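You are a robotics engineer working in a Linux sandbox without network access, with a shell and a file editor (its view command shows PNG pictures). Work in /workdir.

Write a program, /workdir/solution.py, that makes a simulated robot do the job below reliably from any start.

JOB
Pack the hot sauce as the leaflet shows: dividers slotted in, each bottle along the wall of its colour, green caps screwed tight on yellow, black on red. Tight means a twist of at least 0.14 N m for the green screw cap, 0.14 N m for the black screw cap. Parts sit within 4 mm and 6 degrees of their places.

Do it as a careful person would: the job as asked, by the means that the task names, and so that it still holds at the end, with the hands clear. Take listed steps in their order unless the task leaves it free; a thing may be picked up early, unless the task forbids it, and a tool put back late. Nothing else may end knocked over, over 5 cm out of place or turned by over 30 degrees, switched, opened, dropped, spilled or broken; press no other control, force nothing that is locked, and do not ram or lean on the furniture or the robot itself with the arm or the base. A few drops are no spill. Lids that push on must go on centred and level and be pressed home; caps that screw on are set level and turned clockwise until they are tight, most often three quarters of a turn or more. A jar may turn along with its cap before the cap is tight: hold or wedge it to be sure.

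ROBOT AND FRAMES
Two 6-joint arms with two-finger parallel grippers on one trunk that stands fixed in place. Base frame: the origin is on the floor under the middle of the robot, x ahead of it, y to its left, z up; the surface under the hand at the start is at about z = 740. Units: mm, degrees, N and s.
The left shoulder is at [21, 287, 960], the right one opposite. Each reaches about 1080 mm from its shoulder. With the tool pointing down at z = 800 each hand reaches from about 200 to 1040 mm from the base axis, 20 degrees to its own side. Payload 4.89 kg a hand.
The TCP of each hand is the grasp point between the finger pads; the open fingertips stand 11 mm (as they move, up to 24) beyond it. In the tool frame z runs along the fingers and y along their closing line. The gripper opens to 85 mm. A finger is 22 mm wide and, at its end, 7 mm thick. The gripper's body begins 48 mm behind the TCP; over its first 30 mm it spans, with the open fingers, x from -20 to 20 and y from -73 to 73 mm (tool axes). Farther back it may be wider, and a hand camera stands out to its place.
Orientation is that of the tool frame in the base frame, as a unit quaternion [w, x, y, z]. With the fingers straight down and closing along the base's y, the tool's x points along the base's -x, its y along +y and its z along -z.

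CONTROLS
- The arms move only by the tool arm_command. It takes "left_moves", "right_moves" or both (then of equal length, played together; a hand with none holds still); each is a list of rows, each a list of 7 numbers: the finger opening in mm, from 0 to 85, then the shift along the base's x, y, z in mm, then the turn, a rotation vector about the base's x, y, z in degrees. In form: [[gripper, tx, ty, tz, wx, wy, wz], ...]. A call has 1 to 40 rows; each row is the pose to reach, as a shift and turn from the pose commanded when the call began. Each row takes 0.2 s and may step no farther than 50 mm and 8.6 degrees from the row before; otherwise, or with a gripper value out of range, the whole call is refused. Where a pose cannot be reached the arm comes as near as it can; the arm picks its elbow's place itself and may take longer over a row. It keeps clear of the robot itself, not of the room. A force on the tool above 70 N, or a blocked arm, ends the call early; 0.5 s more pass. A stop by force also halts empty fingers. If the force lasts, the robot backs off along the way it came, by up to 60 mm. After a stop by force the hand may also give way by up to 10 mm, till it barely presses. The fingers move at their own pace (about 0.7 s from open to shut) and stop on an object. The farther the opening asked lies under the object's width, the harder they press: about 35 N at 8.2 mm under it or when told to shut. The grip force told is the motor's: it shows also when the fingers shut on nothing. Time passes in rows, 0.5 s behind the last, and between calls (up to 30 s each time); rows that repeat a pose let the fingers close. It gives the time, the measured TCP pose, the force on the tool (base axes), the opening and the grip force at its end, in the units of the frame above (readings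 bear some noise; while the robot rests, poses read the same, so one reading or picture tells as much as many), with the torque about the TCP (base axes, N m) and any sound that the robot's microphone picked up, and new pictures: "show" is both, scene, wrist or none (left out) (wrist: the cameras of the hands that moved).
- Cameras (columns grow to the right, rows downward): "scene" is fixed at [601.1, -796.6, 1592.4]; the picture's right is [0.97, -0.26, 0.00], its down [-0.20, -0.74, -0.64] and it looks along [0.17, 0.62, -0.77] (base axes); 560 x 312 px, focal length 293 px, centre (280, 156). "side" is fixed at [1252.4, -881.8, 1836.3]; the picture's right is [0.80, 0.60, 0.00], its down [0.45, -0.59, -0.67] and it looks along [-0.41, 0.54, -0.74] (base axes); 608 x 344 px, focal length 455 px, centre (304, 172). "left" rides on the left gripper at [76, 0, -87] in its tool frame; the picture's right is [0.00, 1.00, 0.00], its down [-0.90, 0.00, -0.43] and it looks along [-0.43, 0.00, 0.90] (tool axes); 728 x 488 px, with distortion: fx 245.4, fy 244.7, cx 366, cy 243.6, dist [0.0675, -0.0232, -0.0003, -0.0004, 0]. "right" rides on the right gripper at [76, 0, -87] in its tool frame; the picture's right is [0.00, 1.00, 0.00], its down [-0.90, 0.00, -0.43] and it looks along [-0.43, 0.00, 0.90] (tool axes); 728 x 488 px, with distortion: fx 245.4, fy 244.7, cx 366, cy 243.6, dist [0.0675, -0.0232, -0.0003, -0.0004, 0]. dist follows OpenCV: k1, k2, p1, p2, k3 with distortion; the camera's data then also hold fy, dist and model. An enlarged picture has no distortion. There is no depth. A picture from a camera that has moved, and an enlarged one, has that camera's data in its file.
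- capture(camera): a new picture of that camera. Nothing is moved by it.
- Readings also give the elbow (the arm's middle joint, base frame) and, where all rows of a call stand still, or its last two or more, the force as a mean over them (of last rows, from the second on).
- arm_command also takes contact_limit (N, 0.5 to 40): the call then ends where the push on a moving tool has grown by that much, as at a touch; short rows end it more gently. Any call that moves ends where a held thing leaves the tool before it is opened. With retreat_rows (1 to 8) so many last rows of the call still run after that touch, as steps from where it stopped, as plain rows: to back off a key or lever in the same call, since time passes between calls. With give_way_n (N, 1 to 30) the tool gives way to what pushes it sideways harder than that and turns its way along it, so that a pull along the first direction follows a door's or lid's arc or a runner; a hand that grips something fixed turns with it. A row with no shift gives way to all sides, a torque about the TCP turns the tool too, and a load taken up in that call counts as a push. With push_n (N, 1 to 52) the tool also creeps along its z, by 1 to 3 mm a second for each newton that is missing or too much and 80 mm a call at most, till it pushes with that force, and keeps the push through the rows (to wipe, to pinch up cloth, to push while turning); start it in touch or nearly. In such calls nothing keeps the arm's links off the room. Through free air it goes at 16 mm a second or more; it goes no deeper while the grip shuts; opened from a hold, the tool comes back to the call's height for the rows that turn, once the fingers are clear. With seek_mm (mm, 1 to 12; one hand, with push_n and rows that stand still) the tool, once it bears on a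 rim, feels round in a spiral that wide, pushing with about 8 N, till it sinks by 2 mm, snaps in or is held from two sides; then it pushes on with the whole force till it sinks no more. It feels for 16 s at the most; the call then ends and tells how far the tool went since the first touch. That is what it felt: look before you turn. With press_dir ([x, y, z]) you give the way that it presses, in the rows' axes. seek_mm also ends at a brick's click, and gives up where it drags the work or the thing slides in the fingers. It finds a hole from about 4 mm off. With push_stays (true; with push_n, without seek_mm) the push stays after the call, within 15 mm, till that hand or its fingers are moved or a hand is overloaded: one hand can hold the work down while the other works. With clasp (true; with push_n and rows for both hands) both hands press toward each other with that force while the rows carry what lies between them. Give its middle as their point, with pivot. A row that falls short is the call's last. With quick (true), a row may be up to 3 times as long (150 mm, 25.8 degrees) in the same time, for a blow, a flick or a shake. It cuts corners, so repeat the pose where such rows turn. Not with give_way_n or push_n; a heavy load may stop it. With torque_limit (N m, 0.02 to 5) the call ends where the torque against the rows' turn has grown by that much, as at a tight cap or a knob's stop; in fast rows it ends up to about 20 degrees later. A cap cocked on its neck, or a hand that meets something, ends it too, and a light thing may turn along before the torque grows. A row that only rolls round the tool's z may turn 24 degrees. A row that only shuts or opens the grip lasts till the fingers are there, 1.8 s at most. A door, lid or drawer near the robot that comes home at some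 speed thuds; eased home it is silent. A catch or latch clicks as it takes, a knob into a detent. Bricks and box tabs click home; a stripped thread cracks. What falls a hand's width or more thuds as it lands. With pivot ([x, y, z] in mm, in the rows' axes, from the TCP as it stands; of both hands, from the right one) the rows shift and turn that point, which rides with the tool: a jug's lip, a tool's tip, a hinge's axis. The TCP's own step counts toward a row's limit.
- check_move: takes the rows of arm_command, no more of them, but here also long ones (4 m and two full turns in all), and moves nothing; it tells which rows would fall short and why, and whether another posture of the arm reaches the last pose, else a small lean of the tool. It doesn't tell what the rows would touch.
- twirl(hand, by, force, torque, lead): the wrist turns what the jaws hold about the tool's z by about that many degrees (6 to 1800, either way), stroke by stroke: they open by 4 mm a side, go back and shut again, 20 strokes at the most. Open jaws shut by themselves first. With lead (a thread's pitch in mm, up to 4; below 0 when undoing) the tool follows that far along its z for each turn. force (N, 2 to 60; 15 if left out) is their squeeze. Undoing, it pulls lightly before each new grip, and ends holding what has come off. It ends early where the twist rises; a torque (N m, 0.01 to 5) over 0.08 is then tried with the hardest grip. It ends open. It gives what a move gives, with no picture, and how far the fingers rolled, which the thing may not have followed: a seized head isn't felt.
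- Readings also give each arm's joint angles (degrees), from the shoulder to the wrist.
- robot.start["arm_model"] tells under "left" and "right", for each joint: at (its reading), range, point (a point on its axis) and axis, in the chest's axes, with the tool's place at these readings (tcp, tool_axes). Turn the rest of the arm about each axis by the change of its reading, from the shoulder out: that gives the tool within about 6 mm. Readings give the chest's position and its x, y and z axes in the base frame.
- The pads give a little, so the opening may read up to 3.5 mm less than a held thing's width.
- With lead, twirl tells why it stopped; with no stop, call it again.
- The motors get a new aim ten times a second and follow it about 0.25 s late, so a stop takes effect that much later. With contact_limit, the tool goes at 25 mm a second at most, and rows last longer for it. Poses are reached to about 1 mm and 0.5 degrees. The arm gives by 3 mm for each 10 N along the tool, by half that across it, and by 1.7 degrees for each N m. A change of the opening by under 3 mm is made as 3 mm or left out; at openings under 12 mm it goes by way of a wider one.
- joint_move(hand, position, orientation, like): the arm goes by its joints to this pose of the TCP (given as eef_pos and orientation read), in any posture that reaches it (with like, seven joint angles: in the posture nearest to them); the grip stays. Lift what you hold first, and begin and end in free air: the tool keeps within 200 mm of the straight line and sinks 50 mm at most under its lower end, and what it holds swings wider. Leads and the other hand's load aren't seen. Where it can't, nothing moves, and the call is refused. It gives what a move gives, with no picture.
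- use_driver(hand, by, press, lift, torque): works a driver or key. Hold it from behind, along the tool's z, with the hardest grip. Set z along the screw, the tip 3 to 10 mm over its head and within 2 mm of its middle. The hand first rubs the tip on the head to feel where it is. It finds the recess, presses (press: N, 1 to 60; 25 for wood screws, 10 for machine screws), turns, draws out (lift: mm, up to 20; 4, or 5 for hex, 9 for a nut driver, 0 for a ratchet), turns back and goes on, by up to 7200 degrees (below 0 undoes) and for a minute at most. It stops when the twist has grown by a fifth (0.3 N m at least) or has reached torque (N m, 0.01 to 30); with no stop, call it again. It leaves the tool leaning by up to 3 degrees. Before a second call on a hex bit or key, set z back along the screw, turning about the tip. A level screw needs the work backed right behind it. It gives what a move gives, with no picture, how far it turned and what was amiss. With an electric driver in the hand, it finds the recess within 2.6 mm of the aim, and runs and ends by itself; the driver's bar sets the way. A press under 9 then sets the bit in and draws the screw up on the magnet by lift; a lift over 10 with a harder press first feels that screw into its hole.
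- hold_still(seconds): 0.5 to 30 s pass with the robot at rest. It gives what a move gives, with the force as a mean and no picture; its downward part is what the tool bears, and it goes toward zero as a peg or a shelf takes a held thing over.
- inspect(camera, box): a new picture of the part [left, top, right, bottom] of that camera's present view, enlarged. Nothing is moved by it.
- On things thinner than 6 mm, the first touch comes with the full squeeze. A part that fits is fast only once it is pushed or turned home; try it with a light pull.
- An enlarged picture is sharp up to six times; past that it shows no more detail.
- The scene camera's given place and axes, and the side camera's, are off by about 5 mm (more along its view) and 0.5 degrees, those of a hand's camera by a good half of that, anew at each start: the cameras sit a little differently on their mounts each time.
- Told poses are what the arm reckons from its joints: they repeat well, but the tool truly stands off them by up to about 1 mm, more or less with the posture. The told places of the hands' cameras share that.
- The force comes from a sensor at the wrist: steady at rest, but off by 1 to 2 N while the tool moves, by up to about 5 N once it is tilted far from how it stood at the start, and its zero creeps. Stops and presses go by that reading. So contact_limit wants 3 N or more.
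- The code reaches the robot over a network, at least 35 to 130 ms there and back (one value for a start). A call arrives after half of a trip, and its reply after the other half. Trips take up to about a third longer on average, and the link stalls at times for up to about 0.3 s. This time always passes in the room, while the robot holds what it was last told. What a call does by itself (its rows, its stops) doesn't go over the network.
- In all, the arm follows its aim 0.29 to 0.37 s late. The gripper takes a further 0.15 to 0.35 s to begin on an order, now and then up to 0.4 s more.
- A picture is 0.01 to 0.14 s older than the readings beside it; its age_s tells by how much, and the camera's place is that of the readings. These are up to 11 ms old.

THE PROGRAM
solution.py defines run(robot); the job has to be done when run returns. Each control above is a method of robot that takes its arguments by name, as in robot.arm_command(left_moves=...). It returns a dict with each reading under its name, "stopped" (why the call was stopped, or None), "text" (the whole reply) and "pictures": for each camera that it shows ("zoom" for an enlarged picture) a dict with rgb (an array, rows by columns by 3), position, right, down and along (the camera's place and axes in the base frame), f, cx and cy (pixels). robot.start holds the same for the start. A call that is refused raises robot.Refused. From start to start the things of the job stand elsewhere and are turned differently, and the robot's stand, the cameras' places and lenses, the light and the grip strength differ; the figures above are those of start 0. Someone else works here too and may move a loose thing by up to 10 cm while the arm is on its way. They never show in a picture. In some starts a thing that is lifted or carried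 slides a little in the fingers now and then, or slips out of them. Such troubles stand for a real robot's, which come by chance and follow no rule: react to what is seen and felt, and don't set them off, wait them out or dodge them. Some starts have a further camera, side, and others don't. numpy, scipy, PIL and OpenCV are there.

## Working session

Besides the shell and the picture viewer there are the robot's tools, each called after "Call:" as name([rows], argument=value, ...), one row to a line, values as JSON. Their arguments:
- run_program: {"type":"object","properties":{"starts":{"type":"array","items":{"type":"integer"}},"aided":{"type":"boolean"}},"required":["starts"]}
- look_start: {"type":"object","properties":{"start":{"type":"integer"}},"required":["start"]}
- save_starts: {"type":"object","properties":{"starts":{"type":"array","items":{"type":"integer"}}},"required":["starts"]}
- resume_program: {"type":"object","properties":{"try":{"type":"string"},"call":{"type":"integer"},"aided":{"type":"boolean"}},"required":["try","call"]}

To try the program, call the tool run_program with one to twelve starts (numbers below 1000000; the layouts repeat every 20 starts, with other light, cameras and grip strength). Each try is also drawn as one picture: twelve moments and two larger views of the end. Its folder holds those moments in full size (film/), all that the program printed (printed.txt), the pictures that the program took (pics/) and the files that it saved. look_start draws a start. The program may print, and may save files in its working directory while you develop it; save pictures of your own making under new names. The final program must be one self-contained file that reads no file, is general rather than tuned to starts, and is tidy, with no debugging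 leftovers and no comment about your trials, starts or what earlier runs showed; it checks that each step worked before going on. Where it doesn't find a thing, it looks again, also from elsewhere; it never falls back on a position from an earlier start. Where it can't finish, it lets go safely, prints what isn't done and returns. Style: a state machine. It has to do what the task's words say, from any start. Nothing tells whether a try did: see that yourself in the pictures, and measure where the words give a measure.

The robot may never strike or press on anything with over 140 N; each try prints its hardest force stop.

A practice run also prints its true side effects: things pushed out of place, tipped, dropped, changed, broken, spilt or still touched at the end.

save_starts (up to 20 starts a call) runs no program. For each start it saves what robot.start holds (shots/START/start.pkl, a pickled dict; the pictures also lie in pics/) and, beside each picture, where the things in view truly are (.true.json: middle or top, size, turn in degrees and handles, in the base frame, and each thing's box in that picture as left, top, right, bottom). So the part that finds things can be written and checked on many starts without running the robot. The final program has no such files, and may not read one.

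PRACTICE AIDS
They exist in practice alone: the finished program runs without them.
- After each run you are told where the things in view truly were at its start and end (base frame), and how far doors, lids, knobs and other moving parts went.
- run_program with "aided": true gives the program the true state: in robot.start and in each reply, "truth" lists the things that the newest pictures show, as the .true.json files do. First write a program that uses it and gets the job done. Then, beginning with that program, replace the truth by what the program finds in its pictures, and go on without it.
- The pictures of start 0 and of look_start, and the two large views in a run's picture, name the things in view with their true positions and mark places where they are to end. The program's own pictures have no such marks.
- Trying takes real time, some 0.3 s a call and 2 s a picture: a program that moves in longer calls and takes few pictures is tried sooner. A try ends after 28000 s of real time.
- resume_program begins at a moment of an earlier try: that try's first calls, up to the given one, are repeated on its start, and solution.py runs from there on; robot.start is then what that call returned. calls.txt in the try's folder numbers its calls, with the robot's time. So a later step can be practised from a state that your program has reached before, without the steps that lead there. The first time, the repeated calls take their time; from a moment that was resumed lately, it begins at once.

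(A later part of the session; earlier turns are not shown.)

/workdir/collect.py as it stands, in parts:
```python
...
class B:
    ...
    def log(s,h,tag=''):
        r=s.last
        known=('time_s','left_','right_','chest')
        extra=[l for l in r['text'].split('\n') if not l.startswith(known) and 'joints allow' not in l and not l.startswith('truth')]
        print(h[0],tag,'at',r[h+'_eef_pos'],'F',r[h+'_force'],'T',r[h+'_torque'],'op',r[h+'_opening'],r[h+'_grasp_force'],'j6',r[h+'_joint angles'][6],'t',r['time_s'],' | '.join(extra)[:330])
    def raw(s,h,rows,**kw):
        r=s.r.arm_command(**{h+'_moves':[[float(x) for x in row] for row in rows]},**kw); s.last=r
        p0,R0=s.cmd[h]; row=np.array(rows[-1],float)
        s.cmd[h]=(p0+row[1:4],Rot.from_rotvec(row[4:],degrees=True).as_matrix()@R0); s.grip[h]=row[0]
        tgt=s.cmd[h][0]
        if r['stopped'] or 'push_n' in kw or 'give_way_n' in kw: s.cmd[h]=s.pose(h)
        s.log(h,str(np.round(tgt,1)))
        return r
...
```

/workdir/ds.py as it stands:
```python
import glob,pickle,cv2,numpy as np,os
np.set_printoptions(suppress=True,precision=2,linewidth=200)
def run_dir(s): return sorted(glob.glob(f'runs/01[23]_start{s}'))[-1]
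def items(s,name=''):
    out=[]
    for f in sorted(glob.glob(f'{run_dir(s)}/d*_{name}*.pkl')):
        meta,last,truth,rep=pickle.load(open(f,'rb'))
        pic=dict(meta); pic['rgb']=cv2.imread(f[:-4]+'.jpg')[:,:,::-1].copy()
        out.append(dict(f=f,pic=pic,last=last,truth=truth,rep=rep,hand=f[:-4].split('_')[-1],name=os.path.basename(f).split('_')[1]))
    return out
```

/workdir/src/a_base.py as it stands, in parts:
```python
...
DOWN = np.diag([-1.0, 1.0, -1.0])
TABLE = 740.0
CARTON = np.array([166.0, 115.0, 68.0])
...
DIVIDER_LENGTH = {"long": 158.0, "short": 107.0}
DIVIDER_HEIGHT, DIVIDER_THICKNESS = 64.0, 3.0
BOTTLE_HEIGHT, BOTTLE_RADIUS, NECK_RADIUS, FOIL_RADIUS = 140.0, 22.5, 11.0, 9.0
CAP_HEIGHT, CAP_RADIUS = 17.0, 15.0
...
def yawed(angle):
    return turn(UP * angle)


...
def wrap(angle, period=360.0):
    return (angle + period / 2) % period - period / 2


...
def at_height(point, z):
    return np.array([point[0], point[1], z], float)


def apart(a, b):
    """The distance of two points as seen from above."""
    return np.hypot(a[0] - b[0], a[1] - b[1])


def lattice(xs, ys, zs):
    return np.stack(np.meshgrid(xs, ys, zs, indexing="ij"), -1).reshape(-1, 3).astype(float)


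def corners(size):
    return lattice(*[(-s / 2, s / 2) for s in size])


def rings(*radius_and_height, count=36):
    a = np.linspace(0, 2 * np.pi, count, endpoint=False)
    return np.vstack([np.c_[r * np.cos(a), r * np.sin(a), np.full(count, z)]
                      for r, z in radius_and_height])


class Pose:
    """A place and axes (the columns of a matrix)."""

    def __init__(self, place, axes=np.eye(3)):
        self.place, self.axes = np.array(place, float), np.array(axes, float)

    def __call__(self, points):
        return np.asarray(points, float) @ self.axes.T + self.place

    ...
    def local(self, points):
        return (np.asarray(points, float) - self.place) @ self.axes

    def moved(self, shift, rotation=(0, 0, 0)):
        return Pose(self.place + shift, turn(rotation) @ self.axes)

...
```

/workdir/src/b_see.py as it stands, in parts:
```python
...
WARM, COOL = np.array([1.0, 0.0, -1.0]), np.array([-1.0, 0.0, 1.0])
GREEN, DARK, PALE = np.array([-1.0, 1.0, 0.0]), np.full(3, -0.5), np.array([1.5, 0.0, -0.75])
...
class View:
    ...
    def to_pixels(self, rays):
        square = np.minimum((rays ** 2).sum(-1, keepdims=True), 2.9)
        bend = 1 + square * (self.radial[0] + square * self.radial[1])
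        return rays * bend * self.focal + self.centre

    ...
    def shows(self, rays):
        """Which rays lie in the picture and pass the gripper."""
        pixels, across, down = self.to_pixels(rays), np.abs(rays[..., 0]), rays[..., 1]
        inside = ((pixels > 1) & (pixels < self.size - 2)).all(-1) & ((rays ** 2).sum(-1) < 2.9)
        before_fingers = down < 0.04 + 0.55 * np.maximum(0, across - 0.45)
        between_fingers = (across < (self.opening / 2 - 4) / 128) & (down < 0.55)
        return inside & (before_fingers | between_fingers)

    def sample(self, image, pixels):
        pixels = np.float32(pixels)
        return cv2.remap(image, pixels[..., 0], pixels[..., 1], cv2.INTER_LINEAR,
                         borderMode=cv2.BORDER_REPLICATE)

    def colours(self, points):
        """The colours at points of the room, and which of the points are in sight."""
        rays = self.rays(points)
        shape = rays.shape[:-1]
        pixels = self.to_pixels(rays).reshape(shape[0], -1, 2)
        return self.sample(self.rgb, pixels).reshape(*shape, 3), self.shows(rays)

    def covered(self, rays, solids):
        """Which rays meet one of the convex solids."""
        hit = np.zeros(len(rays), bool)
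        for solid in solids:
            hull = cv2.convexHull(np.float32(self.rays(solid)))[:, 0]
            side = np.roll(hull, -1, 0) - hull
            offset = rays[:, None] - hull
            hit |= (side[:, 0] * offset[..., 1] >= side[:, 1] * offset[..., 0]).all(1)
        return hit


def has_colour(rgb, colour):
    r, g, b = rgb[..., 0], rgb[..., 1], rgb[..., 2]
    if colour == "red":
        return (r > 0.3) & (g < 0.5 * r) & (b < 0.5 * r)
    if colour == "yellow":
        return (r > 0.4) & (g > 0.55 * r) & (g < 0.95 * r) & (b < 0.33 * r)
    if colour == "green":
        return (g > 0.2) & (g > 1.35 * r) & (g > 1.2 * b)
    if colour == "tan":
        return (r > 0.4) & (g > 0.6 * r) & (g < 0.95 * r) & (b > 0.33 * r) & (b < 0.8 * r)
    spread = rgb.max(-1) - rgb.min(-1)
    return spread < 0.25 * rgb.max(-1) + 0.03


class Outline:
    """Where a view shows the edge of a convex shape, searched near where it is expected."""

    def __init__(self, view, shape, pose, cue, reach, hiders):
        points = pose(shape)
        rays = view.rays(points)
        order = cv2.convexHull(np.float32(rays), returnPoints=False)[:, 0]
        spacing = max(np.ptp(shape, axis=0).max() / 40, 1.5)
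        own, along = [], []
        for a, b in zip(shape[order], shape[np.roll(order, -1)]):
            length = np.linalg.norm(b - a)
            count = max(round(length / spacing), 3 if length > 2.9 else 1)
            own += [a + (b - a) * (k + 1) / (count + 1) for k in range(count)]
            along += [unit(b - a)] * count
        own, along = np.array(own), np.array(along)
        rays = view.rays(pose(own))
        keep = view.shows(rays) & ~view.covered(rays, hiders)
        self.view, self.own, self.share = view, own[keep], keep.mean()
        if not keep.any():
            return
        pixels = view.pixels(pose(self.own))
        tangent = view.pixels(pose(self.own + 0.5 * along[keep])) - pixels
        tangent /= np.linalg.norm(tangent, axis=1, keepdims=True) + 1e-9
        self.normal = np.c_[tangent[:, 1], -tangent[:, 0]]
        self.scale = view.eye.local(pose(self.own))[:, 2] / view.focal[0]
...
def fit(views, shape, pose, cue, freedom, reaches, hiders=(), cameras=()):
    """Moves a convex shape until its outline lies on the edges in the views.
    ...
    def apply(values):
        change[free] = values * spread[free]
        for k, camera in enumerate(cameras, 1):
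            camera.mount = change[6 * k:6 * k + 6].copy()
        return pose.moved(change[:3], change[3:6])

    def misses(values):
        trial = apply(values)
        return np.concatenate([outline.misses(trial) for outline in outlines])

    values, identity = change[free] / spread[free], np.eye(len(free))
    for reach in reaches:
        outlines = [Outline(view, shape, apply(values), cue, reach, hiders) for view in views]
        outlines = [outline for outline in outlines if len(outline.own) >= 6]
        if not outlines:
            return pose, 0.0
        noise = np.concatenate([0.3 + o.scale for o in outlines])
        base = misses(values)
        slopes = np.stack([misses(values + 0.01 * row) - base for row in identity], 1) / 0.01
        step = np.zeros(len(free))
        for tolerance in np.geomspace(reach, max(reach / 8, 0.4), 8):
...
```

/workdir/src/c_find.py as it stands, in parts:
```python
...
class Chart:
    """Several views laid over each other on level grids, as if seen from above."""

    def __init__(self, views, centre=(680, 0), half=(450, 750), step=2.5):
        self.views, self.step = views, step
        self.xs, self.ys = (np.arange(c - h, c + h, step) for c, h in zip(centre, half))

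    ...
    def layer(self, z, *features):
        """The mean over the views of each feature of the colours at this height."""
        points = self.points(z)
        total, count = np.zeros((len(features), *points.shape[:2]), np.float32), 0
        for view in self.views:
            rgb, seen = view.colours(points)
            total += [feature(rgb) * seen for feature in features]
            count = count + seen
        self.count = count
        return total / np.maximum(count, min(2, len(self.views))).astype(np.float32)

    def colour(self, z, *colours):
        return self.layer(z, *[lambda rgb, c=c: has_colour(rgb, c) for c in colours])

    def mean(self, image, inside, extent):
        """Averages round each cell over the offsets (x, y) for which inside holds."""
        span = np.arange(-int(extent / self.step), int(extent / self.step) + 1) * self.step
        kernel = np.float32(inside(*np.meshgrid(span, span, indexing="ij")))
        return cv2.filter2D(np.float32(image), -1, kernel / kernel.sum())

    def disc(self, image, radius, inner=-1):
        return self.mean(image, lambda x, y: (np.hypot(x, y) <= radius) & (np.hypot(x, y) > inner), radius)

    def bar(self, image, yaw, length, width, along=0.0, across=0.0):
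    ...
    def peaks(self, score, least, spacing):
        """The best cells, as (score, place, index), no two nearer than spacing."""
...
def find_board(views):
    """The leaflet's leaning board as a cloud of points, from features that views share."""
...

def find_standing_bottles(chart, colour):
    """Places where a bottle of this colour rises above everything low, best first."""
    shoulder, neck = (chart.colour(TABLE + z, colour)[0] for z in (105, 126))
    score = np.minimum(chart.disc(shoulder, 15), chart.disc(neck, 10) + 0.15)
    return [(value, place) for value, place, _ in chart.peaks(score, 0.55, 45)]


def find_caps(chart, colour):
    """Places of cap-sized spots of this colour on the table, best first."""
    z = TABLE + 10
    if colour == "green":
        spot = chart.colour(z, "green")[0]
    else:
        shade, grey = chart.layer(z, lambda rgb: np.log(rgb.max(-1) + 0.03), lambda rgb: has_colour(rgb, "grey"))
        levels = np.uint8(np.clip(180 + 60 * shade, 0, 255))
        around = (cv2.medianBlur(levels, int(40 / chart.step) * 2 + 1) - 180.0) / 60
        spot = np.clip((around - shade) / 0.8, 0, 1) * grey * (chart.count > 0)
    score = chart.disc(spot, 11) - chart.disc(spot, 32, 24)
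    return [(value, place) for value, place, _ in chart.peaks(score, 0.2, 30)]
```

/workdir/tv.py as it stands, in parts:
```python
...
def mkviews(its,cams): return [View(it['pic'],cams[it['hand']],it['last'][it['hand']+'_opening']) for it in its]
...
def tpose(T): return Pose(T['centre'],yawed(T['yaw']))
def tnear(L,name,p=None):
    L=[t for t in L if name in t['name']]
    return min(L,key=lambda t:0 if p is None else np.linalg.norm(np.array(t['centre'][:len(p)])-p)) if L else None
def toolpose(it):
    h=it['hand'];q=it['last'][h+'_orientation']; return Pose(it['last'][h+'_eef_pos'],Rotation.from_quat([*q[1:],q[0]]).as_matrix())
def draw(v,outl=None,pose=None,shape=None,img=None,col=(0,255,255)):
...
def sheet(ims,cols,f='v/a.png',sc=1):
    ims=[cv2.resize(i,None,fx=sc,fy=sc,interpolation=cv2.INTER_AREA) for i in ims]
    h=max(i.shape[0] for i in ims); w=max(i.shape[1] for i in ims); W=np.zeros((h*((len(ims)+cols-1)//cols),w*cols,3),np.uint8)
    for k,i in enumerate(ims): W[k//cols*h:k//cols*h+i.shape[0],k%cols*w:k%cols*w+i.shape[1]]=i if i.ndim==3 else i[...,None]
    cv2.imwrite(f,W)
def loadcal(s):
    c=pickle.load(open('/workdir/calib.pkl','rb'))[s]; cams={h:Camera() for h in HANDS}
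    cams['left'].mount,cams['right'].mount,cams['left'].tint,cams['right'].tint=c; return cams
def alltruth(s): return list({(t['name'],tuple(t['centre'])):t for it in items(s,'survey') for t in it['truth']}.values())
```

View /workdir/v/a.png

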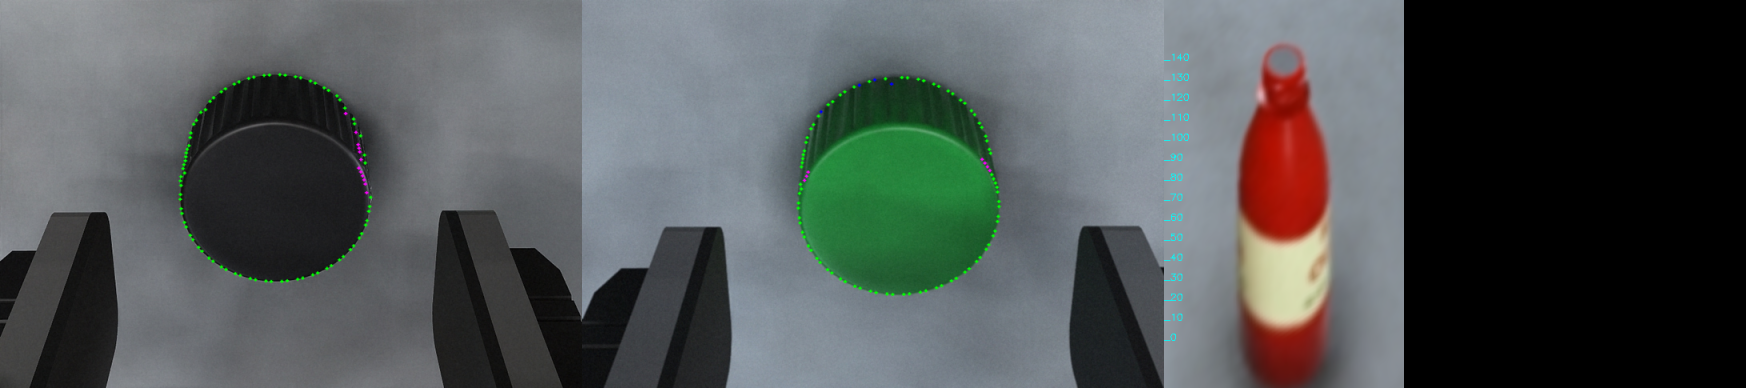

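```bash
cd /workdir && python3 - <<'E'
s=open('src/a_base.py').read()
s=s.replace("BOTTLE_HEIGHT, BOTTLE_RADIUS, NECK_RADIUS, FOIL_RADIUS = 140.0, 22.5, 11.0, 9.0","BOTTLE_HEIGHT, BOTTLE_RADIUS = 140.0, 22.5")
s=s.replace('''class Pose:''','''# Convex shapes about each thing's middle.
CARTON_SHAPE = corners(CARTON)
BOTTLE_BODY = rings((22.5, -70), (22.5, 15), (19.5, 33), (13, 48), count=24)
BOTTLE_SHAPE = np.vstack([BOTTLE_BODY, rings((11.5, 70), count=24)])
FOIL_SHAPE = rings((8.27, 70.6))
CAP_SHAPE = rings((14.85, -8.5), (14.7, 7.5), (13.8, 8.5))
DIVIDER_SHAPE = {size: corners((length, DIVIDER_THICKNESS, DIVIDER_HEIGHT))
                 for size, length in DIVIDER_LENGTH.items()}


class Pose:''')
open('src/a_base.py','w').write(s)
s=open('src/c_find.py').read()
s=s.replace('''    def __init__(self, views, centre=(680, 0), half=(450, 750), step=2.5):
        self.views, self.step = views, step
''','''    def __init__(self, views, centre=(680, 0), half=(450, 750), step=2.5, hiders=()):
        self.views, self.step = views, step
        self.free = [view.beside(hiders) for view in views]
''')
s=s.replace('''        for view in self.views:
            rgb, seen = view.colours(points)
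            total''','''        for view, free in zip(self.views, self.free):
            rays = view.rays(points)
            pixels = view.to_pixels(rays)
            rgb = view.sample(view.rgb, pixels)
            seen = view.shows(rays) & (view.sample(free, pixels) > 0.5)
            total''')
a=s.index("def find_standing_bottles"); 
s=s[:a]+'''def find_standing_bottles(chart, colour):
    """Places where a bottle of this colour stands, best first."""
    foot, shoulder, neck, above = (chart.colour(TABLE + z, colour)[0] for z in (8, 95, 131, 175))
    score = (chart.disc(foot, 22) + chart.disc(shoulder, 21) + chart.disc(neck, 11)) / 3
    score += 0.15 - 0.2 * chart.disc(neck, 24, 16) - 0.2 * chart.disc(above, 12)
    return [(value, place) for value, place, _ in chart.peaks(score, 0.6, 45)]


def find_caps(chart, colour):
    """Places of cap-sized spots of this colour on the table, best first."""
    z = TABLE + 9
    if colour == "green":
        spot, grey = chart.colour(z, "green", "grey")
    else:
        shade, grey = chart.layer(z, lambda rgb: np.log(rgb.max(-1) + 0.03), lambda rgb: has_colour(rgb, "grey"))
        levels = np.uint8(np.clip(180 + 60 * shade, 0, 255))
        around = (cv2.medianBlur(levels, int(40 / chart.step) * 2 + 1) - 180.0) / 60
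        spot = np.clip((around - shade) / 0.8, 0, 1) * grey
    score = (chart.disc(spot, 16) - chart.disc(spot, 32, 22)) * (chart.disc(grey, 45, 25) > 0.5)
    return [(value, place) for value, place, _ in chart.peaks(score, 0.2, 30)]
'''
open('src/c_find.py','w').write(s)
s=open('src/b_see.py').read()
a=s.index("    def covered(self"); b=s.index("def has_colour")
s=s[:a]+'''    def beside(self, solids):
        """A picture that is 0 where one of the convex solids shows, else 1."""
        free = np.ones(self.raw.shape[:2], np.uint8)
        for solid in solids:
            pixels = np.clip(self.pixels(solid), -3000, 3000)
            cv2.fillConvexPoly(free, cv2.convexHull(np.int32(np.round(pixels))), 0)
        return np.float32(cv2.erode(free, np.ones((5, 5), np.uint8)))


'''+s[b:]
s=s.replace("keep = view.shows(rays) & ~view.covered(rays, hiders)","keep = view.shows(rays) & (view.sample(free, view.to_pixels(rays)[None])[0] > 0.5)")
s=s.replace("def __init__(self, view, shape, pose, cue, reach, hiders):","def __init__(self, view, free, shape, pose, cue, reach):")
s=s.replace("    for reach in reaches:\n        outlines = [Outline(view, shape, apply(values), cue, reach, hiders) for view in views]","    masks = [view.beside(hiders) for view in views]\n    for reach in reaches:\n        outlines = [Outline(*pair, shape, apply(values), cue, reach) for pair in zip(views, masks)]")
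open('src/b_see.py','w').write(s)
E
cat >> tv.py <<'E'
def OL(v,shape,pose,cue,reach=1.5,hiders=()): return Outline(v,v.beside(hiders),shape,pose,cue,reach)
E
cat > t4.py <<'E'
from tv import *
for s in range(12):
    cams=loadcal(s); its=items(s,'survey'); V=mkviews(its,cams); T=alltruth(s); t0=time.time()
    C=tpose(tnear(T,'carton')); B=find_board(V); hid=[C(CARTON_SHAPE),B[::7]]
    ch=Chart(V,hiders=hid[:1]); o=[]
    for kind,col,fn in (('bottle','red',find_standing_bottles),('bottle','yellow',find_standing_bottles),('cap','green',find_caps),('cap','black',find_caps)):
        L=[]
        for v,p in fn(ch,col)[:7]:
            q=0
            if kind=='cap':
                P,q=fit(V,CAP_SHAPE,Pose(at_height(p,748.5)),GREEN if col=='green' else DARK,[8,8,0,0,0,0],[8,4,3],hid[:1]); p=P.place
            d=min(apart(p,t['centre']) for t in T if kind in t['name'] and col in t['name'])
            qs=f' q{q:.2f}' if q else ''
            L.append(f'{v:.2f}/{d:.0f}{qs}' if d<15 else f'[{v:.2f} {p[0]:.0f},{p[1]:.0f}{"B" if np.hypot(*(B[:,:2]-p[:2]).T).min()<10 else ""}{qs}]')
        o+=[col,*L]
    print(s,*o)
E
python3 t4.py
```

```text
0 red 0.88/7 0.85/4 0.77/4 yellow 0.81/12 0.73/7 0.70/9 green 0.97/0 q0.69 0.95/1 q0.77 0.95/1 q0.73 black 0.90/0 q0.99 0.83/1 q0.90 0.83/1 q1.00 [0.80 518,-757 q0.33] [0.78 649,-33 q0.21] [0.72 817,-95 q0.25] [0.71 727,-165 q0.27]
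1 red 0.86/6 0.74/5 0.73/3 yellow 0.81/6 0.76/5 0.66/13 green 0.97/1 q0.76 0.96/1 q0.85 0.96/1 q0.88 black 0.93/0 q1.00 0.86/2 q1.00 0.86/1 q1.00 [0.74 456,-710 q0.52] [0.66 978,705 q0.34] [0.63 720,41 q0.19] [0.59 455,707 q0.57]
2 red 0.79/5 0.76/4 0.71/7 yellow 0.80/8 0.70/8 0.69/10 green 0.97/1 q0.64 0.97/0 q0.78 0.96/1 q0.71 [0.21 1119,-135 q0.13] black 0.92/1 q1.00 0.91/1 q0.97 0.90/2 q0.98 [0.74 487,708 q0.34] [0.74 487,-710 q0.34] [0.66 669,115 q0.21] [0.65 599,-86 q0.32]
3 red 0.82/8 0.78/2 0.71/2 yellow 0.79/10 0.73/7 0.72/4 green 0.97/0 q0.67 0.96/1 q0.65 0.96/1 q0.79 black 0.96/0 q1.00 0.90/0 q0.94 [0.88 487,-757 q0.37] 0.88/0 q1.00 [0.77 484,660 q0.32] [0.65 488,709 q0.31] [0.64 649,66 q0.22]
4 red 0.80/5 0.75/6 0.71/6 yellow 0.72/7 0.69/8 0.67/5 green 0.97/1 q0.77 0.96/0 q0.70 0.96/1 q0.57 black 0.92/1 q1.00 0.90/1 q0.96 0.84/1 q0.89 [0.73 491,-659 q0.38] [0.67 1068,753 q0.33] [0.67 767,-65 q0.28] [0.65 599,-0 q0.20]
5 red 0.86/8 0.81/7 0.77/5 yellow 0.86/9 0.71/6 0.65/1 green 0.97/1 q0.69 0.93/1 q0.74 0.63/1 q0.49 [0.21 1129,-201 q0.02] [0.20 1133,-421 q0.05] black 0.92/1 q0.91 0.90/1 q0.90 0.88/0 q0.95 [0.75 549,13 q0.22] [0.73 548,-114 q0.27] [0.72 453,610 q0.50] [0.71 720,-129 q0.26]
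6 red 0.85/6 0.75/5 0.74/2 yellow 0.77/12 0.73/2 0.64/13 green 0.96/1 q0.83 0.95/1 q0.77 0.95/1 q0.59 black 0.91/0 q1.00 0.90/1 q1.00 0.86/1 q0.91 [0.83 422,659 q0.53] [0.73 498,59 q0.27] [0.65 670,-68 q0.30] [0.64 659,65 q0.21]
7 red 0.75/3 0.72/0 0.71/1 yellow 0.82/8 0.79/10 0.65/9 green 0.97/1 q0.68 0.96/1 q0.75 0.95/2 q0.73 black 0.91/1 q1.00 0.88/1 q0.91 0.85/3 q0.92 [0.76 484,-658 q0.28] [0.70 768,-66 q0.28] [0.70 677,163 q0.19] [0.69 1068,753 q0.39]
8 red 0.86/8 0.75/7 0.70/1 yellow 0.78/10 0.75/9 [0.72 510,-408] green 0.96/1 q0.68 0.96/1 q0.80 0.75/1 q0.61 [0.28 1127,-110 q0.21] [0.26 1128,-335 q0.04] black 0.96/0 q0.96 [0.89 487,-755 q0.31] 0.89/0 q0.88 0.83/0 q0.95 [0.77 490,659 q0.41] [0.75 597,-120 q0.22] [0.74 768,-142 q0.22]
9 red 0.75/9 0.72/3 0.71/11 yellow 0.75/4 0.74/5 0.69/6 green 0.97/1 q0.64 0.96/1 q0.60 0.94/1 q0.78 black 0.92/2 q1.00 0.90/2 q1.00 0.87/2 q1.00 [0.83 418,-711 q0.53] [0.71 499,-116 q0.31] [0.67 670,-116 q0.33] [0.66 498,115 q0.34]
10 red 0.79/4 0.79/6 0.74/5 yellow 0.73/6 0.69/5 0.62/6 green 0.96/1 q0.77 0.95/1 q0.83 0.93/1 q0.87 black 0.92/1 q1.00 0.87/1 q0.95 0.87/1 q1.00 [0.75 418,-662 q0.49] [0.71 671,49 q0.25] [0.69 566,165 q0.19] [0.69 418,-721 q0.34]
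11 red 0.79/12 0.77/10 0.71/7 yellow 0.80/9 0.78/7 0.66/7 green 0.96/1 q0.58 0.83/1 q0.60 0.33/4 q0.24 black 0.90/1 q0.87 0.89/3 q0.76 0.85/1 q0.89 [0.70 715,15 q0.19] [0.68 524,608 q0.38] [0.62 538,724 q0.26] [0.61 816,-216 q0.21]
```

```bash
cd /workdir && cat >> src/c_find.py <<'E'


def find_mouth(views, expected, radius, hiders=()):
    """The standing bottle whose foil-sealed mouth is nearest to where one is expected."""
    chart = Chart(views, expected.place, (radius + 14, radius + 14), 1.0, hiders)
    warm = chart.layer(expected.place[2] + BOTTLE_HEIGHT / 2, lambda rgb: np.tanh(3 * rgb @ WARM))[0]
    lip = np.min([chart.bar(warm, yaw, 3, 8, 10) for yaw in range(0, 360, 60)], 0)
    score = 0.5 * (lip + chart.disc(warm, 11, 8.5)) - chart.disc(warm, 7)
    for _, place, _ in sorted(chart.peaks(score, 0.15, 15), key=lambda peak: apart(peak[1], expected.place)):
        start = Pose(at_height(place, expected.place[2]))
        pose, share = fit(views, FOIL_SHAPE, start, COOL, (4, 4, 1, 0, 0, 0), (2.5, 1.2), hiders)
        if share > 0.75:
            return pose
    return None


def top_edge(size):
    return DIVIDER_SHAPE[size][1::2]


def find_standing_dividers(views, centre, hiders=()):
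    """Upright dividers near a place, as (size, pose), by their pale top edges."""
    chart = Chart(views, centre, (170, 170), 1.5, hiders)
    candidates = []
    for top in TABLE + np.array([68.0, 64.0, 82.0]):
        pale = chart.layer(top, lambda rgb: (rgb @ PALE) * has_colour(rgb, "tan"))[0]
        best, best_yaw = np.zeros_like(pale), np.zeros_like(pale)
        for yaw in range(0, 180, 2):
            ridge = chart.bar(pale, yaw, 24, 2) - np.maximum(*[chart.bar(pale, yaw, 24, 2, 0, k) for k in (-4.5, 4.5)])
            score = chart.bar(np.clip(ridge, 0, 0.5), yaw, 95, 1.5)
            best_yaw[score > best] = yaw
            best = np.maximum(best, score)
        for value, place, index in chart.peaks(best, 0.12, 25):
            candidates.append((value, Pose(at_height(place, top), yawed(best_yaw[index]))))
    found = []
    for _, line in sorted(candidates, key=lambda candidate: -candidate[0]):
        if any(abs(pose.local(line.place)[1]) < 18 and apart(pose.place, line.place) < 100 for _, pose in found):
            continue
        span = np.arange(-150.0, 151)
        level = []
        for view in views:
            rgb, seen = view.colours(line(lattice(span, (-4.5, 0, 4.5), [0]).reshape(-1, 3, 3)))
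            level.append(np.where(seen, (rgb @ PALE) * has_colour(rgb, "tan"), np.nan))
        level = np.ma.masked_invalid(level).mean(0).filled(0)
        ridge = level[:, 1] - np.maximum(level[:, 0], level[:, 2])
        ridge = np.clip(ridge / max(np.median(ridge[110:190]), 0.05), 0, 1) - 0.45
        sums = {size: np.convolve(ridge, np.ones(int(length)), "same") for size, length in DIVIDER_LENGTH.items()}
        size = max(sums, key=lambda name: sums[name].max())
        start = line * Pose([span[sums[size].argmax()], 0, -DIVIDER_HEIGHT / 2])
        pose, share = fit(views, top_edge(size), start, PALE, (3, 3, 3, 0, 0, 2), (2.5, 1.5), hiders)
        if share > 0.6:
            found.append((size, pose))
    return found
E
cat > t6.py <<'E'
from tv import *
mode=sys.argv[1]
for s in range(12):
    cams=loadcal(s); T=alltruth(s); C=tpose(tnear(T,'carton')); o=[]; t0=time.time()
    if mode=='bs':
        V=mkviews(items(s,'survey'),cams); hid=[C(CARTON_SHAPE)]; ch=Chart(V,hiders=hid)
        for col in('red','yellow'):
            for v,p in find_standing_bottles(ch,col):
                P,q=fit(V,BOTTLE_BODY,Pose(at_height(p,810)),WARM,[10,10,0,0,0,0],[14,8,4],hid)
                o.append(f"{min(apart(P.place,t['centre']) for t in T if 'bottle' in t['name']):.0f}/{q:.2f}")
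    if mode in('bottlewide','bottleover','neck'):
        for it in items(s,mode):
            v=mkviews([it],cams); t=tnear(it['truth'],'bottle',toolpose(it).place[:2]); P=tpose(t)
            Q=find_mouth(v,P.moved([5,-5,0]),25)
            o.append('None' if Q is None else '(%.1f %.1f %.1f)'%tuple(Q.place-P.place))
    if mode=='div':
        V=mkviews(items(s,'survey'),cams); D=[t for t in T if 'divider' in t['name']]
        for size,P in find_standing_dividers(V,np.mean([t['centre'] for t in D],0)+[10,10,0],[C(CARTON_SHAPE)]):
            t=tnear(D,'divider',P.place); o.append(f"{size}/{t['name'][:5]} {P.place-t['centre']} {wrap(P.yaw-t['yaw'],180):.1f}")
    print(s,*o,round(time.time()-t0,1))
E
for m in bs bottlewide bottleover neck div; do echo $m; python3 t6.py $m; done
```

```text
bs
0 1/0.63 1/0.67 1/0.70 1/0.76 1/0.71 1/0.72 2.0
1 0/0.63 0/0.74 1/0.65 1/0.72 0/0.77 1/0.85 2.0
2 0/0.61 1/0.65 0/0.67 3/0.70 0/0.73 1/0.74 2.0
3 1/0.70 1/0.65 0/0.73 1/0.72 1/0.67 0/0.69 1.9
4 0/0.64 1/0.70 1/0.63 1/0.73 0/0.71 0/0.71 2.0
5 3/0.77 1/0.69 0/0.71 0/0.76 1/0.78 1/0.80 1.9
6 1/0.73 1/0.65 1/0.69 1/0.79 1/0.72 1/0.87 1.9
7 1/0.68 1/0.68 0/0.67 1/0.71 1/0.68 1/0.74 1.9
8 1/0.64 1/0.65 0/0.67 1/0.70 1/0.71 0/0.80 1.9
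9 1/0.70 1/0.66 2/0.59 0/0.74 1/0.71 1/0.68 2.0
10 2/0.69 2/0.68 2/0.85 2/0.75 2/0.75 1/0.80 1.9
11 2/0.68 4/0.55 2/0.59 1/0.63 2/0.69 2/0.70 1.9
bottlewide
0 (0.5 0.0 0.0) (-0.8 -0.3 -0.0) None None (-0.0 0.9 0.0) 0.1
1 None (-0.2 -1.1 0.0) None None None None 0.1
2 None None None None (44.9 -2.3 0.1) None 0.1
3 None (-0.3 0.3 0.0) (-0.1 -0.1 0.0) None None (-0.1 -0.0 0.0) 0.1
4 None (-2.3 1.1 -0.0) None None (-1.0 0.2 0.0) None 0.1
5 None (0.5 0.2 0.0) None None None (1.5 -0.1 0.0) 0.1
6 None None None None None None 0.1
7 (-0.3 -1.0 0.0) (-0.5 -0.2 0.0) (-1.1 -0.8 0.0) None None (-2.1 -0.6 -0.0) 0.1
8 None None None None None 0.1
9 (-1.1 -0.1 -0.0) None None None None None 0.1
10 None None None (0.4 -1.9 0.0) None None 0.1
11 None None None None (40.3 32.9 0.0) 0.1
bottleover
0 (0.2 0.6 -0.1) (-0.3 0.4 -0.1) (0.2 0.6 -0.1) (-0.2 0.6 -0.1) (-0.2 0.9 -0.1) 0.1
1 (-0.6 0.2 -0.1) (-0.2 -0.3 -0.1) (0.0 0.4 -0.1) (-0.1 -0.2 -0.1) (-1.1 -0.3 -0.1) (-0.6 0.4 -0.1) 0.1
2 (0.1 0.6 -0.1) (0.6 0.2 -0.1) (-0.4 1.0 -0.1) (-0.3 0.4 -0.2) (0.6 0.6 -0.1) (0.4 0.3 -0.1) 0.1
3 (-0.0 1.3 -0.1) (-0.7 0.3 -0.1) (-0.3 0.5 -0.1) (-0.1 0.5 -0.1) (0.0 0.8 -0.1) (-0.5 0.6 -0.1) 0.1
4 (-0.8 1.0 -0.0) (-2.4 0.6 0.1) (-0.7 0.3 -0.1) (-0.4 0.6 -0.1) (-0.9 0.3 -0.1) (-0.8 0.5 -0.0) 0.1
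5 (0.0 -0.7 -0.1) (0.6 -0.1 -0.1) (1.2 0.1 -0.1) (1.1 -0.7 -0.1) (1.0 0.2 -0.1) (1.2 -0.2 -0.1) 0.1
6 (-1.2 -0.1 -0.1) (-0.8 -0.0 -0.1) (-0.8 -0.4 -0.1) (-1.0 0.4 -0.1) (-0.5 -0.2 -0.1) (-0.6 -0.2 -0.1) 0.1
7 (-0.6 -1.1 -0.1) (-1.0 -0.4 -0.1) (-1.1 -0.9 -0.1) (-1.7 -1.0 -0.1) (-0.8 -1.1 -0.1) (-1.1 -1.1 -0.1) 0.1
8 (-0.7 -0.1 -0.0) (-0.6 0.8 -0.0) (-0.8 -0.0 -0.1) (-0.4 -0.5 -0.1) (-0.8 0.1 -0.1) 0.1
9 (-1.3 -0.0 -0.2) (-1.3 -0.8 -0.1) (-1.6 -0.8 -0.1) (-1.3 -1.2 -0.1) (-1.3 -0.6 -0.1) (-1.0 -0.1 -0.2) 0.1
10 (-0.1 -1.4 -0.1) (-0.3 -1.3 -0.1) (0.1 -1.1 -0.1) (0.3 -1.7 -0.1) (-0.3 -0.9 -0.1) (-0.2 -1.2 -0.1) 0.1
11 (-1.0 -0.5 -0.1) (-1.5 -0.5 -0.1) (-1.4 -0.3 -0.2) (-1.2 -0.9 -0.2) (-1.2 -0.5 -0.2) 0.1
neck
0 (0.2 -1.2 -0.2) (1.2 1.1 -0.1) (1.0 1.4 -0.1) (0.4 -0.3 -0.2) (0.7 0.8 -0.1) 0.1
1 (0.8 -0.5 -0.1) (0.0 0.1 -0.1) (0.4 -0.5 -0.1) (0.7 -0.3 -0.1) (0.4 -0.5 -0.1) (0.7 0.4 -0.1) 0.1
2 (0.3 -0.2 -0.0) (1.4 0.9 -0.1) (0.6 -0.8 -0.1) (0.2 -0.4 -0.0) (1.0 0.3 -0.1) (-0.3 -0.0 -0.0) 0.1
3 (0.5 0.1 -0.1) (-0.1 -0.1 -0.1) (0.7 -0.2 -0.1) (0.8 0.4 -0.1) (-0.0 0.6 -0.2) (0.9 0.1 -0.1) 0.1
4 (1.0 -0.2 -0.2) (0.9 -0.3 -0.2) (0.4 0.1 -0.2) (0.6 -0.4 -0.2) (1.2 0.1 -0.2) (0.9 -0.0 -0.2) 0.1
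5 (-0.2 0.4 -0.1) (0.8 0.5 -0.1) (0.9 -0.5 -0.2) (-0.3 -0.3 -0.1) (1.1 0.8 -0.1) 0.1
6 (-0.3 0.1 -0.1) (1.0 -0.6 -0.1) (0.2 -0.2 -0.1) (46.4 13.4 0.1) (-0.3 -0.6 -0.1) 0.1
7 (0.6 -1.1 -0.1) (0.9 -1.4 -0.0) (1.0 -1.4 -0.1) (1.3 -0.4 -0.1) (0.4 0.1 -0.1) (0.6 -1.2 -0.1) 0.1
8 (0.2 0.7 -0.1) (0.0 0.8 -0.1) (0.2 0.5 -0.1) (0.8 0.5 -0.1) (0.6 0.4 -0.1) 0.1
9 (0.8 -1.8 0.0) (-0.7 -1.1 -0.1) (-0.3 -0.4 -0.1) (0.4 -1.1 0.0) (-0.3 -0.7 -0.1) (-0.9 -0.7 -0.1) 0.1
10 (0.8 -0.5 0.0) (0.3 -0.4 0.1) (-0.1 -0.9 0.0) (0.1 -1.0 -0.0) (0.8 -0.7 -0.0) 0.1
11 (-0.5 -0.3 -0.1) (-1.3 -0.8 -0.1) (-0.7 -0.4 -0.2) (-1.1 -0.5 -0.1) 0.1
div
0 short/short [ 2.02  0.24 -3.47] 0.2 short/short [ 0.6  -0.61  0.4 ] 0.1 2.1
1 short/short [-0.22 -0.2  -4.84] 0.1 short/short [-0.08 -1.44 -5.25] -0.1 long/long  [-0.15  1.49 -4.83] -0.0 2.1
2 short/short [-1.44 -1.56 -1.74] 0.0 short/short [-1.1  -2.34  0.41] -0.2 long/long  [-0.01  0.51 -4.22] -0.0 2.1
3 short/short [-0.88 -0.56  0.89] 0.0 short/short [ 0.17 -1.46  1.01] -0.0 2.3
4 long/long  [-1.44 -0.86  0.37] -0.2 2.6
5 short/short [-0.05 -0.86 -0.62] -0.2 2.4
6 short/short [ 0.02 -1.3  -5.76] -0.0 long/long  [-0.12 -0.94 -4.7 ] -0.2 2.1
7 short/short [-1.23 -6.99  0.01] 0.1 short/short [-0.97 -5.49 -0.61] 0.1 2.2
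8 2.3
9 short/long  [ -0.59 -26.95  -3.09] -0.0 short/short [-2.18 -2.75  0.36] 0.0 short/short [-0.48 -0.05 -3.66] -0.0 2.3
10 short/short [ 0.26 -1.47 -4.49] -0.1 long/long  [ 0.12 -0.89 -3.9 ] -0.2 2.3
11 short/short [ 0.17 -0.94  0.67] 0.0 short/short [-0.21  3.98  0.77] -1.1 2.0
```

```bash
cd /workdir && sed -i 's/FOIL_SHAPE = rings((8.27, 70.6))/FOIL_SHAPE = rings((8.27, 70.0))/' src/a_base.py && cat > t7.py <<'E'
from tv import *
mode=sys.argv[1]; ims=[]
for s in range(12):
    cams=loadcal(s); o=[]
    for it in items(s,mode):
        v=mkviews([it],cams); tool=toolpose(it); op=it['last'][it['hand']+'_opening']
        if op<1.5: continue
        if mode in('capheld','capgrip'):
            t=tnear(it['truth'],'cap',tool.place); start=tool*Pose([0,0,18],DOWN); cue=GREEN if 'green' in t['name'] else DARK; sh=CAP_SHAPE
            P,q=fit(v,sh,start,cue,[3,3,3,0,0,0],[4,2,1])
        if mode in('botheld','botgrip'):
            t=tnear(it['truth'],'bottle',tool.place-[0,0,77]); start=tool*Pose([0,0,77.7],DOWN); cue=COOL; sh=FOIL_SHAPE; v[0].opening=30
            P,q=fit(v,sh,start,cue,[3,3,3,0,0,0],[4,2,1])
        if mode in('divheld','divgrip','divover'):
            t=tnear(it['truth'],'divider',tool.place-[0,0,36]); size=t['name'].split()[0]; start=tool*Pose([0,0,36 if mode!='divover' else 74],DOWN); cue=PALE; sh=top_edge(size); v[0].opening=max(14,op)
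            P,q=fit(v,sh,start,cue,[3,3,3,0,0,1],[5,2,1])
        e=tool.local(P.place)-tool.local(t['centre']); o.append('(%.1f %.1f %.1f|%.2f)'%(*e,q))
        if (abs(e[0])>1.5 or abs(e[2])>2.5 or q<.6) and len(ims)<12: ims.append(draw(v[0],OL(v[0],sh,P,cue),P))
    print(s,*o)
if ims: sheet(ims,4,f='v/'+mode+'.png',sc=.55)
E
for m in capheld botheld divheld divover; do echo $m; python3 t7.py $m; done
```

```text
capheld
0 (-0.4 0.3 1.0|0.90) (0.2 -0.8 -0.6|0.68) (-0.1 -1.1 -0.7|1.00) (-0.1 0.7 0.6|0.97) (0.0 -0.8 -0.4|1.00)
1 (0.4 -0.0 0.0|0.90) (0.2 -0.0 0.1|0.97) (0.3 0.4 0.1|0.88) (0.1 0.4 0.2|0.80) (0.1 -0.2 -0.1|1.00) (0.3 0.2 0.4|1.00)
2 (0.0 -1.0 -0.7|0.98) (0.4 -0.8 0.6|1.00) (-0.2 -0.6 -0.1|0.88) (-0.3 -0.4 -0.5|1.00) (0.6 -0.7 0.3|1.00) (-0.3 0.2 0.5|1.00)
3 (0.4 -0.3 0.1|0.79) (-0.8 -0.2 0.8|1.00) (-0.7 -0.4 0.1|1.00) (-0.2 0.1 0.4|0.98) (-0.3 -0.6 -0.4|1.00) (-0.3 -0.9 0.2|1.00)
4 (0.1 -0.5 1.2|1.00) (-0.4 -0.1 1.1|0.95) (-0.1 -0.7 0.5|0.92) (0.1 -0.7 0.3|1.00) (0.1 -1.1 0.7|1.00) (0.2 -0.3 0.6|1.00)
5 (-0.4 0.1 0.7|0.95) (0.2 0.1 0.4|0.64) (0.4 -0.1 -0.6|0.89) (-0.5 0.4 0.9|1.00) (1.2 -0.4 -0.0|1.00)
6 (-0.9 0.7 -0.5|1.00) (0.5 0.5 0.6|1.00) (-0.2 0.5 0.4|0.89) (-0.2 0.3 0.5|1.00)
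7 (1.2 0.2 0.9|0.98) (0.8 0.2 0.6|0.93) (0.3 0.2 1.1|0.88) (0.4 0.8 0.9|0.98) (0.6 -0.3 -0.8|1.00) (0.6 0.6 0.7|1.00)
8 (-0.1 -0.4 0.2|0.77) (-0.2 -0.7 0.3|0.93) (-0.4 -0.5 -0.3|0.72) (-0.9 -0.6 0.8|1.00)
9 (1.0 0.6 -0.5|0.92) (-1.0 0.2 -0.1|0.95) (-1.0 0.5 0.4|0.97) (0.5 0.2 -0.4|1.00) (-0.7 0.7 0.3|1.00) (-1.3 -0.0 0.0|1.00)
10 (0.0 -0.2 -0.4|0.92) (0.1 0.4 -0.0|0.98) (-0.3 0.4 -0.4|0.74) (-0.5 0.2 -0.1|0.95) (0.3 0.2 0.1|0.97)
11 (-1.0 0.2 -0.3|0.86) (-1.5 1.0 0.4|1.00) (-1.3 1.1 -0.0|0.98) (-1.2 0.4 0.6|1.00)
botheld
0 (-0.8 0.7 0.6|1.00) (-0.2 0.9 -0.2|1.00) (0.2 -0.3 0.3|1.00) (-0.3 -0.1 0.1|1.00) (0.2 0.0 -0.1|1.00)
1 (0.5 -0.6 -0.0|1.00) (0.4 -0.2 -0.4|1.00) (1.0 -0.4 -0.7|1.00) (1.0 0.1 -0.0|1.00) (0.1 -0.2 0.4|1.00) (0.1 -0.9 0.5|1.00)
2 (-0.2 0.4 -0.4|1.00) (-0.7 0.3 -0.5|1.00) (0.3 0.1 -0.4|1.00) (-0.8 0.5 0.6|1.00) (-0.2 -0.1 -0.5|1.00) (0.0 0.3 -0.2|1.00)
3 (-0.4 0.3 0.6|1.00) (0.1 0.0 -0.0|1.00) (-0.1 0.0 0.5|1.00) (-0.0 0.7 0.3|1.00) (-0.0 0.5 -0.2|1.00) (0.1 0.4 -0.4|1.00)
4 (0.9 0.2 0.2|1.00) (3.0 -0.1 -0.4|1.00) (1.5 0.4 -0.6|1.00) (1.2 0.9 0.2|1.00) (1.3 -0.3 0.4|1.00) (0.5 0.5 -0.4|1.00)
5 (-0.4 0.4 -0.3|1.00) (-0.6 -0.5 -0.4|1.00) (-0.7 0.6 -0.6|1.00) (-1.0 0.1 0.6|1.00) (0.3 -0.7 -1.1|1.00)
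6 (0.1 0.0 0.4|0.94) (-0.4 -0.0 0.4|1.00) (-0.1 -0.4 0.1|1.00) (1.0 -0.8 0.3|1.00) (0.7 -0.3 0.9|1.00)
7 (1.5 -0.4 -0.1|1.00) (0.8 -1.1 0.4|1.00) (1.5 -1.3 -0.0|1.00) (0.8 -0.6 -0.1|1.00) (1.2 -1.7 0.1|1.00) (1.2 -1.5 0.0|1.00)
8 (-0.1 0.7 -0.3|1.00) (-0.3 -0.4 0.0|1.00) (1.2 0.2 -0.1|1.00) (0.4 0.2 -0.1|1.00) (0.7 -0.0 0.1|1.00)
9 (1.0 -0.6 1.2|1.00) (0.5 -0.4 0.4|1.00) (1.2 0.0 0.2|1.00) (1.0 0.0 0.1|1.00) (0.1 -1.3 0.4|1.00) (1.2 -0.1 -0.1|1.00)
10 (-0.2 -1.3 0.1|1.00) (0.0 -1.0 -0.7|1.00) (-0.3 -1.7 0.2|1.00) (0.2 -0.8 -0.0|1.00) (-0.5 -2.1 0.3|1.00)
11 (1.3 -0.8 0.6|1.00) (0.1 -1.2 0.9|1.00) (1.6 -0.0 0.6|1.00) (0.7 -0.5 0.9|1.00) (0.2 -1.6 0.4|1.00)
divheld
0 (1.5 0.4 -0.2|0.80) (0.2 0.7 -0.4|0.76) (-0.7 0.6 0.2|0.76)
1 (0.6 0.3 -0.6|0.77) (-0.6 0.3 0.7|0.53) (-0.6 -0.1 0.1|0.51)
2 (0.8 -0.7 -0.4|0.56) (0.5 -0.1 0.6|0.87) (0.8 -0.1 0.4|0.88)
3 (2.8 0.0 0.1|0.62) (0.7 0.9 -0.4|0.77) (0.3 0.0 -0.4|0.92)
4 (0.0 0.4 -0.1|0.78) (0.3 0.9 0.3|0.83) (2.2 -0.1 1.3|0.73)
5 (2.5 -0.8 0.2|0.87) (-0.5 -0.1 0.4|0.76) (-0.3 -0.2 0.3|0.77)
6 (0.9 -0.5 0.3|0.75) (0.4 0.4 0.1|0.75) (0.0 0.4 0.5|0.75)
7 (2.0 0.5 -0.2|0.66) (-0.1 -0.3 -0.2|0.83) (0.9 0.3 -0.0|0.85)
8 (0.5 0.7 -3.1|0.73) (0.2 0.1 -3.5|0.56)
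9 (-1.0 0.1 -0.1|0.65) (0.7 -0.5 -0.0|0.69) (0.4 -1.2 -0.1|0.77)
10 (0.9 0.4 0.1|0.80)
11 (-0.3 0.1 -0.2|0.88) (-0.6 0.2 0.9|0.81) (0.7 -23.5 -73.2|0.12)
divover
0 (0.4 0.3 -0.1|0.97) (0.7 0.1 0.6|0.97) (0.6 0.3 0.7|0.97)
1 (0.2 0.3 0.7|1.00) (0.3 0.4 0.6|0.97) (0.7 0.5 0.3|0.97)
2 (0.5 -0.6 0.1|1.00) (0.2 -0.6 0.3|0.97) (0.1 -0.7 0.3|0.97)
3 (0.5 -0.5 0.5|1.00) (0.8 -0.4 0.2|0.97) (0.3 -0.6 0.1|0.97)
4 (-0.3 0.1 -0.2|0.97) (0.4 0.2 0.4|0.97) (0.8 0.2 0.3|0.97)
5 (-0.0 -0.5 0.6|1.00) (-0.1 -0.5 0.8|0.97) (-0.2 -0.5 1.0|0.97)
6 (-0.0 -0.1 0.4|1.00) (1.0 -0.2 -0.2|0.97) (0.2 -0.4 0.3|0.97)
7 (0.2 0.1 0.5|1.00) (0.7 -0.1 0.3|0.97) (0.7 0.1 0.2|0.97)
8 (0.6 -0.6 0.3|1.00) (0.4 -0.6 0.4|0.97) (0.6 -0.7 0.4|0.97)
9 (-0.4 0.3 0.5|1.00) (0.4 0.2 -0.6|0.97) (0.6 0.5 -0.4|0.97)
10 (-0.2 -0.2 0.4|1.00) (-0.2 -0.1 -0.0|0.97) (-0.2 -0.3 0.2|0.97)
11 (0.1 -0.0 0.4|1.00) (0.3 -0.1 0.1|0.97) (-3.7 14.0 43.6|0.33)
```

```bash
cd /workdir
sed -n '/^def run/,$p' runs/011_start6/solution.py | cut -c1-220; grep -h 'grip cap' runs/013_start*/printed.txt | awk '{print $(NF-2)}' | sort -n | uniq | head -8 | tr '\n' ' '; grep -rh -A2 -m2 'check' runs/00[2-9]*/printed.txt | cut -c1-600 | head; grep -h 'out of reach' runs/013_start11/printed.txt | head -1 | cut -c150-900
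```

```text
def run(robot):
    b=B(robot)
    h='right'
    c=np.array([594,19.]); ex=Rz(106)[:2,0]; ey=Rz(106)[:2,1]
    for i,(cp,bp,dirn) in enumerate([((417,-5),(584,-37),ex-ey),((443,-340),(632,-23),ex+ey),((397,-60),(555,61),-ex-ey),((554,236),(619,26),ey),((403,262),(605,75),-ex+ey)]):
        b.move(h,[*cp,1000],DOWN,g=45); sync(b,h)
        for k,z in enumerate((900,850,820,800,790,790)):
            cq=near(b.truth('right'),'cap',np.array(cp))['centre'][:2]
            if np.linalg.norm(np.array(cq)-cp)>10: print('   ## MOVED at z',b.cmd[h][0],cp,cq)
            cp=np.array(cq)
            b.move(h,[*cp,z],hold=1)
        b.z(h,740+3+23.6,step=20)
        b.move(h,g=0,hold=1)
        b.z(h,960)
        if b.last[h+'_opening']<20: continue
        b.move(h,[*bp,960],Rz(170)@DOWN,hold=2)
        T=b.truth('right'); bp=near(T,'bottle',np.array(bp))['centre'][:2]; print(bp)
        b.move(h,[*bp,920],hold=2); rel(b,bp,'before')
        b.z(h,895,step=2,contact_limit=5)
        b.raw(h,[[0,0,0,0,0,0,-20*k] for k in range(0,16)],push_n=12,torque_limit=0.1); rel(b,bp,'first')
        b.move(h,g=38,hold=1)
        b.z(h,930); sync(b,h)
        b.move(h,[*bp,930],Rz(170)@DOWN) if False else b.raw(h,[[38,0,0,0,0,0,20*k] for k in range(1,16)])
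        b.move(h,[*bp,901],hold=1)
        b.move(h,g=0)
        b.raw(h,[[0,0,0,0,0,0,-20*k] for k in range(0,9)]+[[0,0,0,0,0,0,-160-8*k] for k in range(1,16)],push_n=15,torque_limit=0.07); rel(b,bp,'second')
        d=dirn/np.linalg.norm(dirn)
        for lim,lat,depth in ((0.2,0,9),(0.2,4,9),(0.3,4,9),(0.45,6,10)):
            b.move(h,g=38,hold=1); b.z(h,930); sync(b,h)
            back=b.last[h+'_joint angles'][6]+100
            b.raw(h,[[38,0,0,0,0,0,back*k/15] for k in range(1,16)])
            bp=near(b.truth('right'),'bottle',np.array(bp))['centre'][:2]
            b.move(h,[*bp,901],hold=1); b.move(h,g=0)
            b.raw(h,[[0,0,0,-depth/2,0,0,0],[0,0,0,-depth,0,0,0],[0,*(d*lat),-depth,0,0,0],[0,*(d*lat),-depth,0,0,0]])
            r=b.raw(h,[[0,0,0,0,0,0,-5*k] for k in range(1,21)],torque_limit=lim); rel(b,bp,f'lim {lim} lat {lat}')
        b.move(h,g=40,hold=1); sync(b,h)
        b.z(h,1000)
        b.move(h,None,DOWN); rel(b,bp,'end')
20.7 20.8 20.9 21.1 21.5 29.6 29.8 29.9 hed as far as the arm can: row 1 (row 1: joint 3 at its end (1 is at the shoulder); short by 30.0 mm and 0.0 degrees)
```

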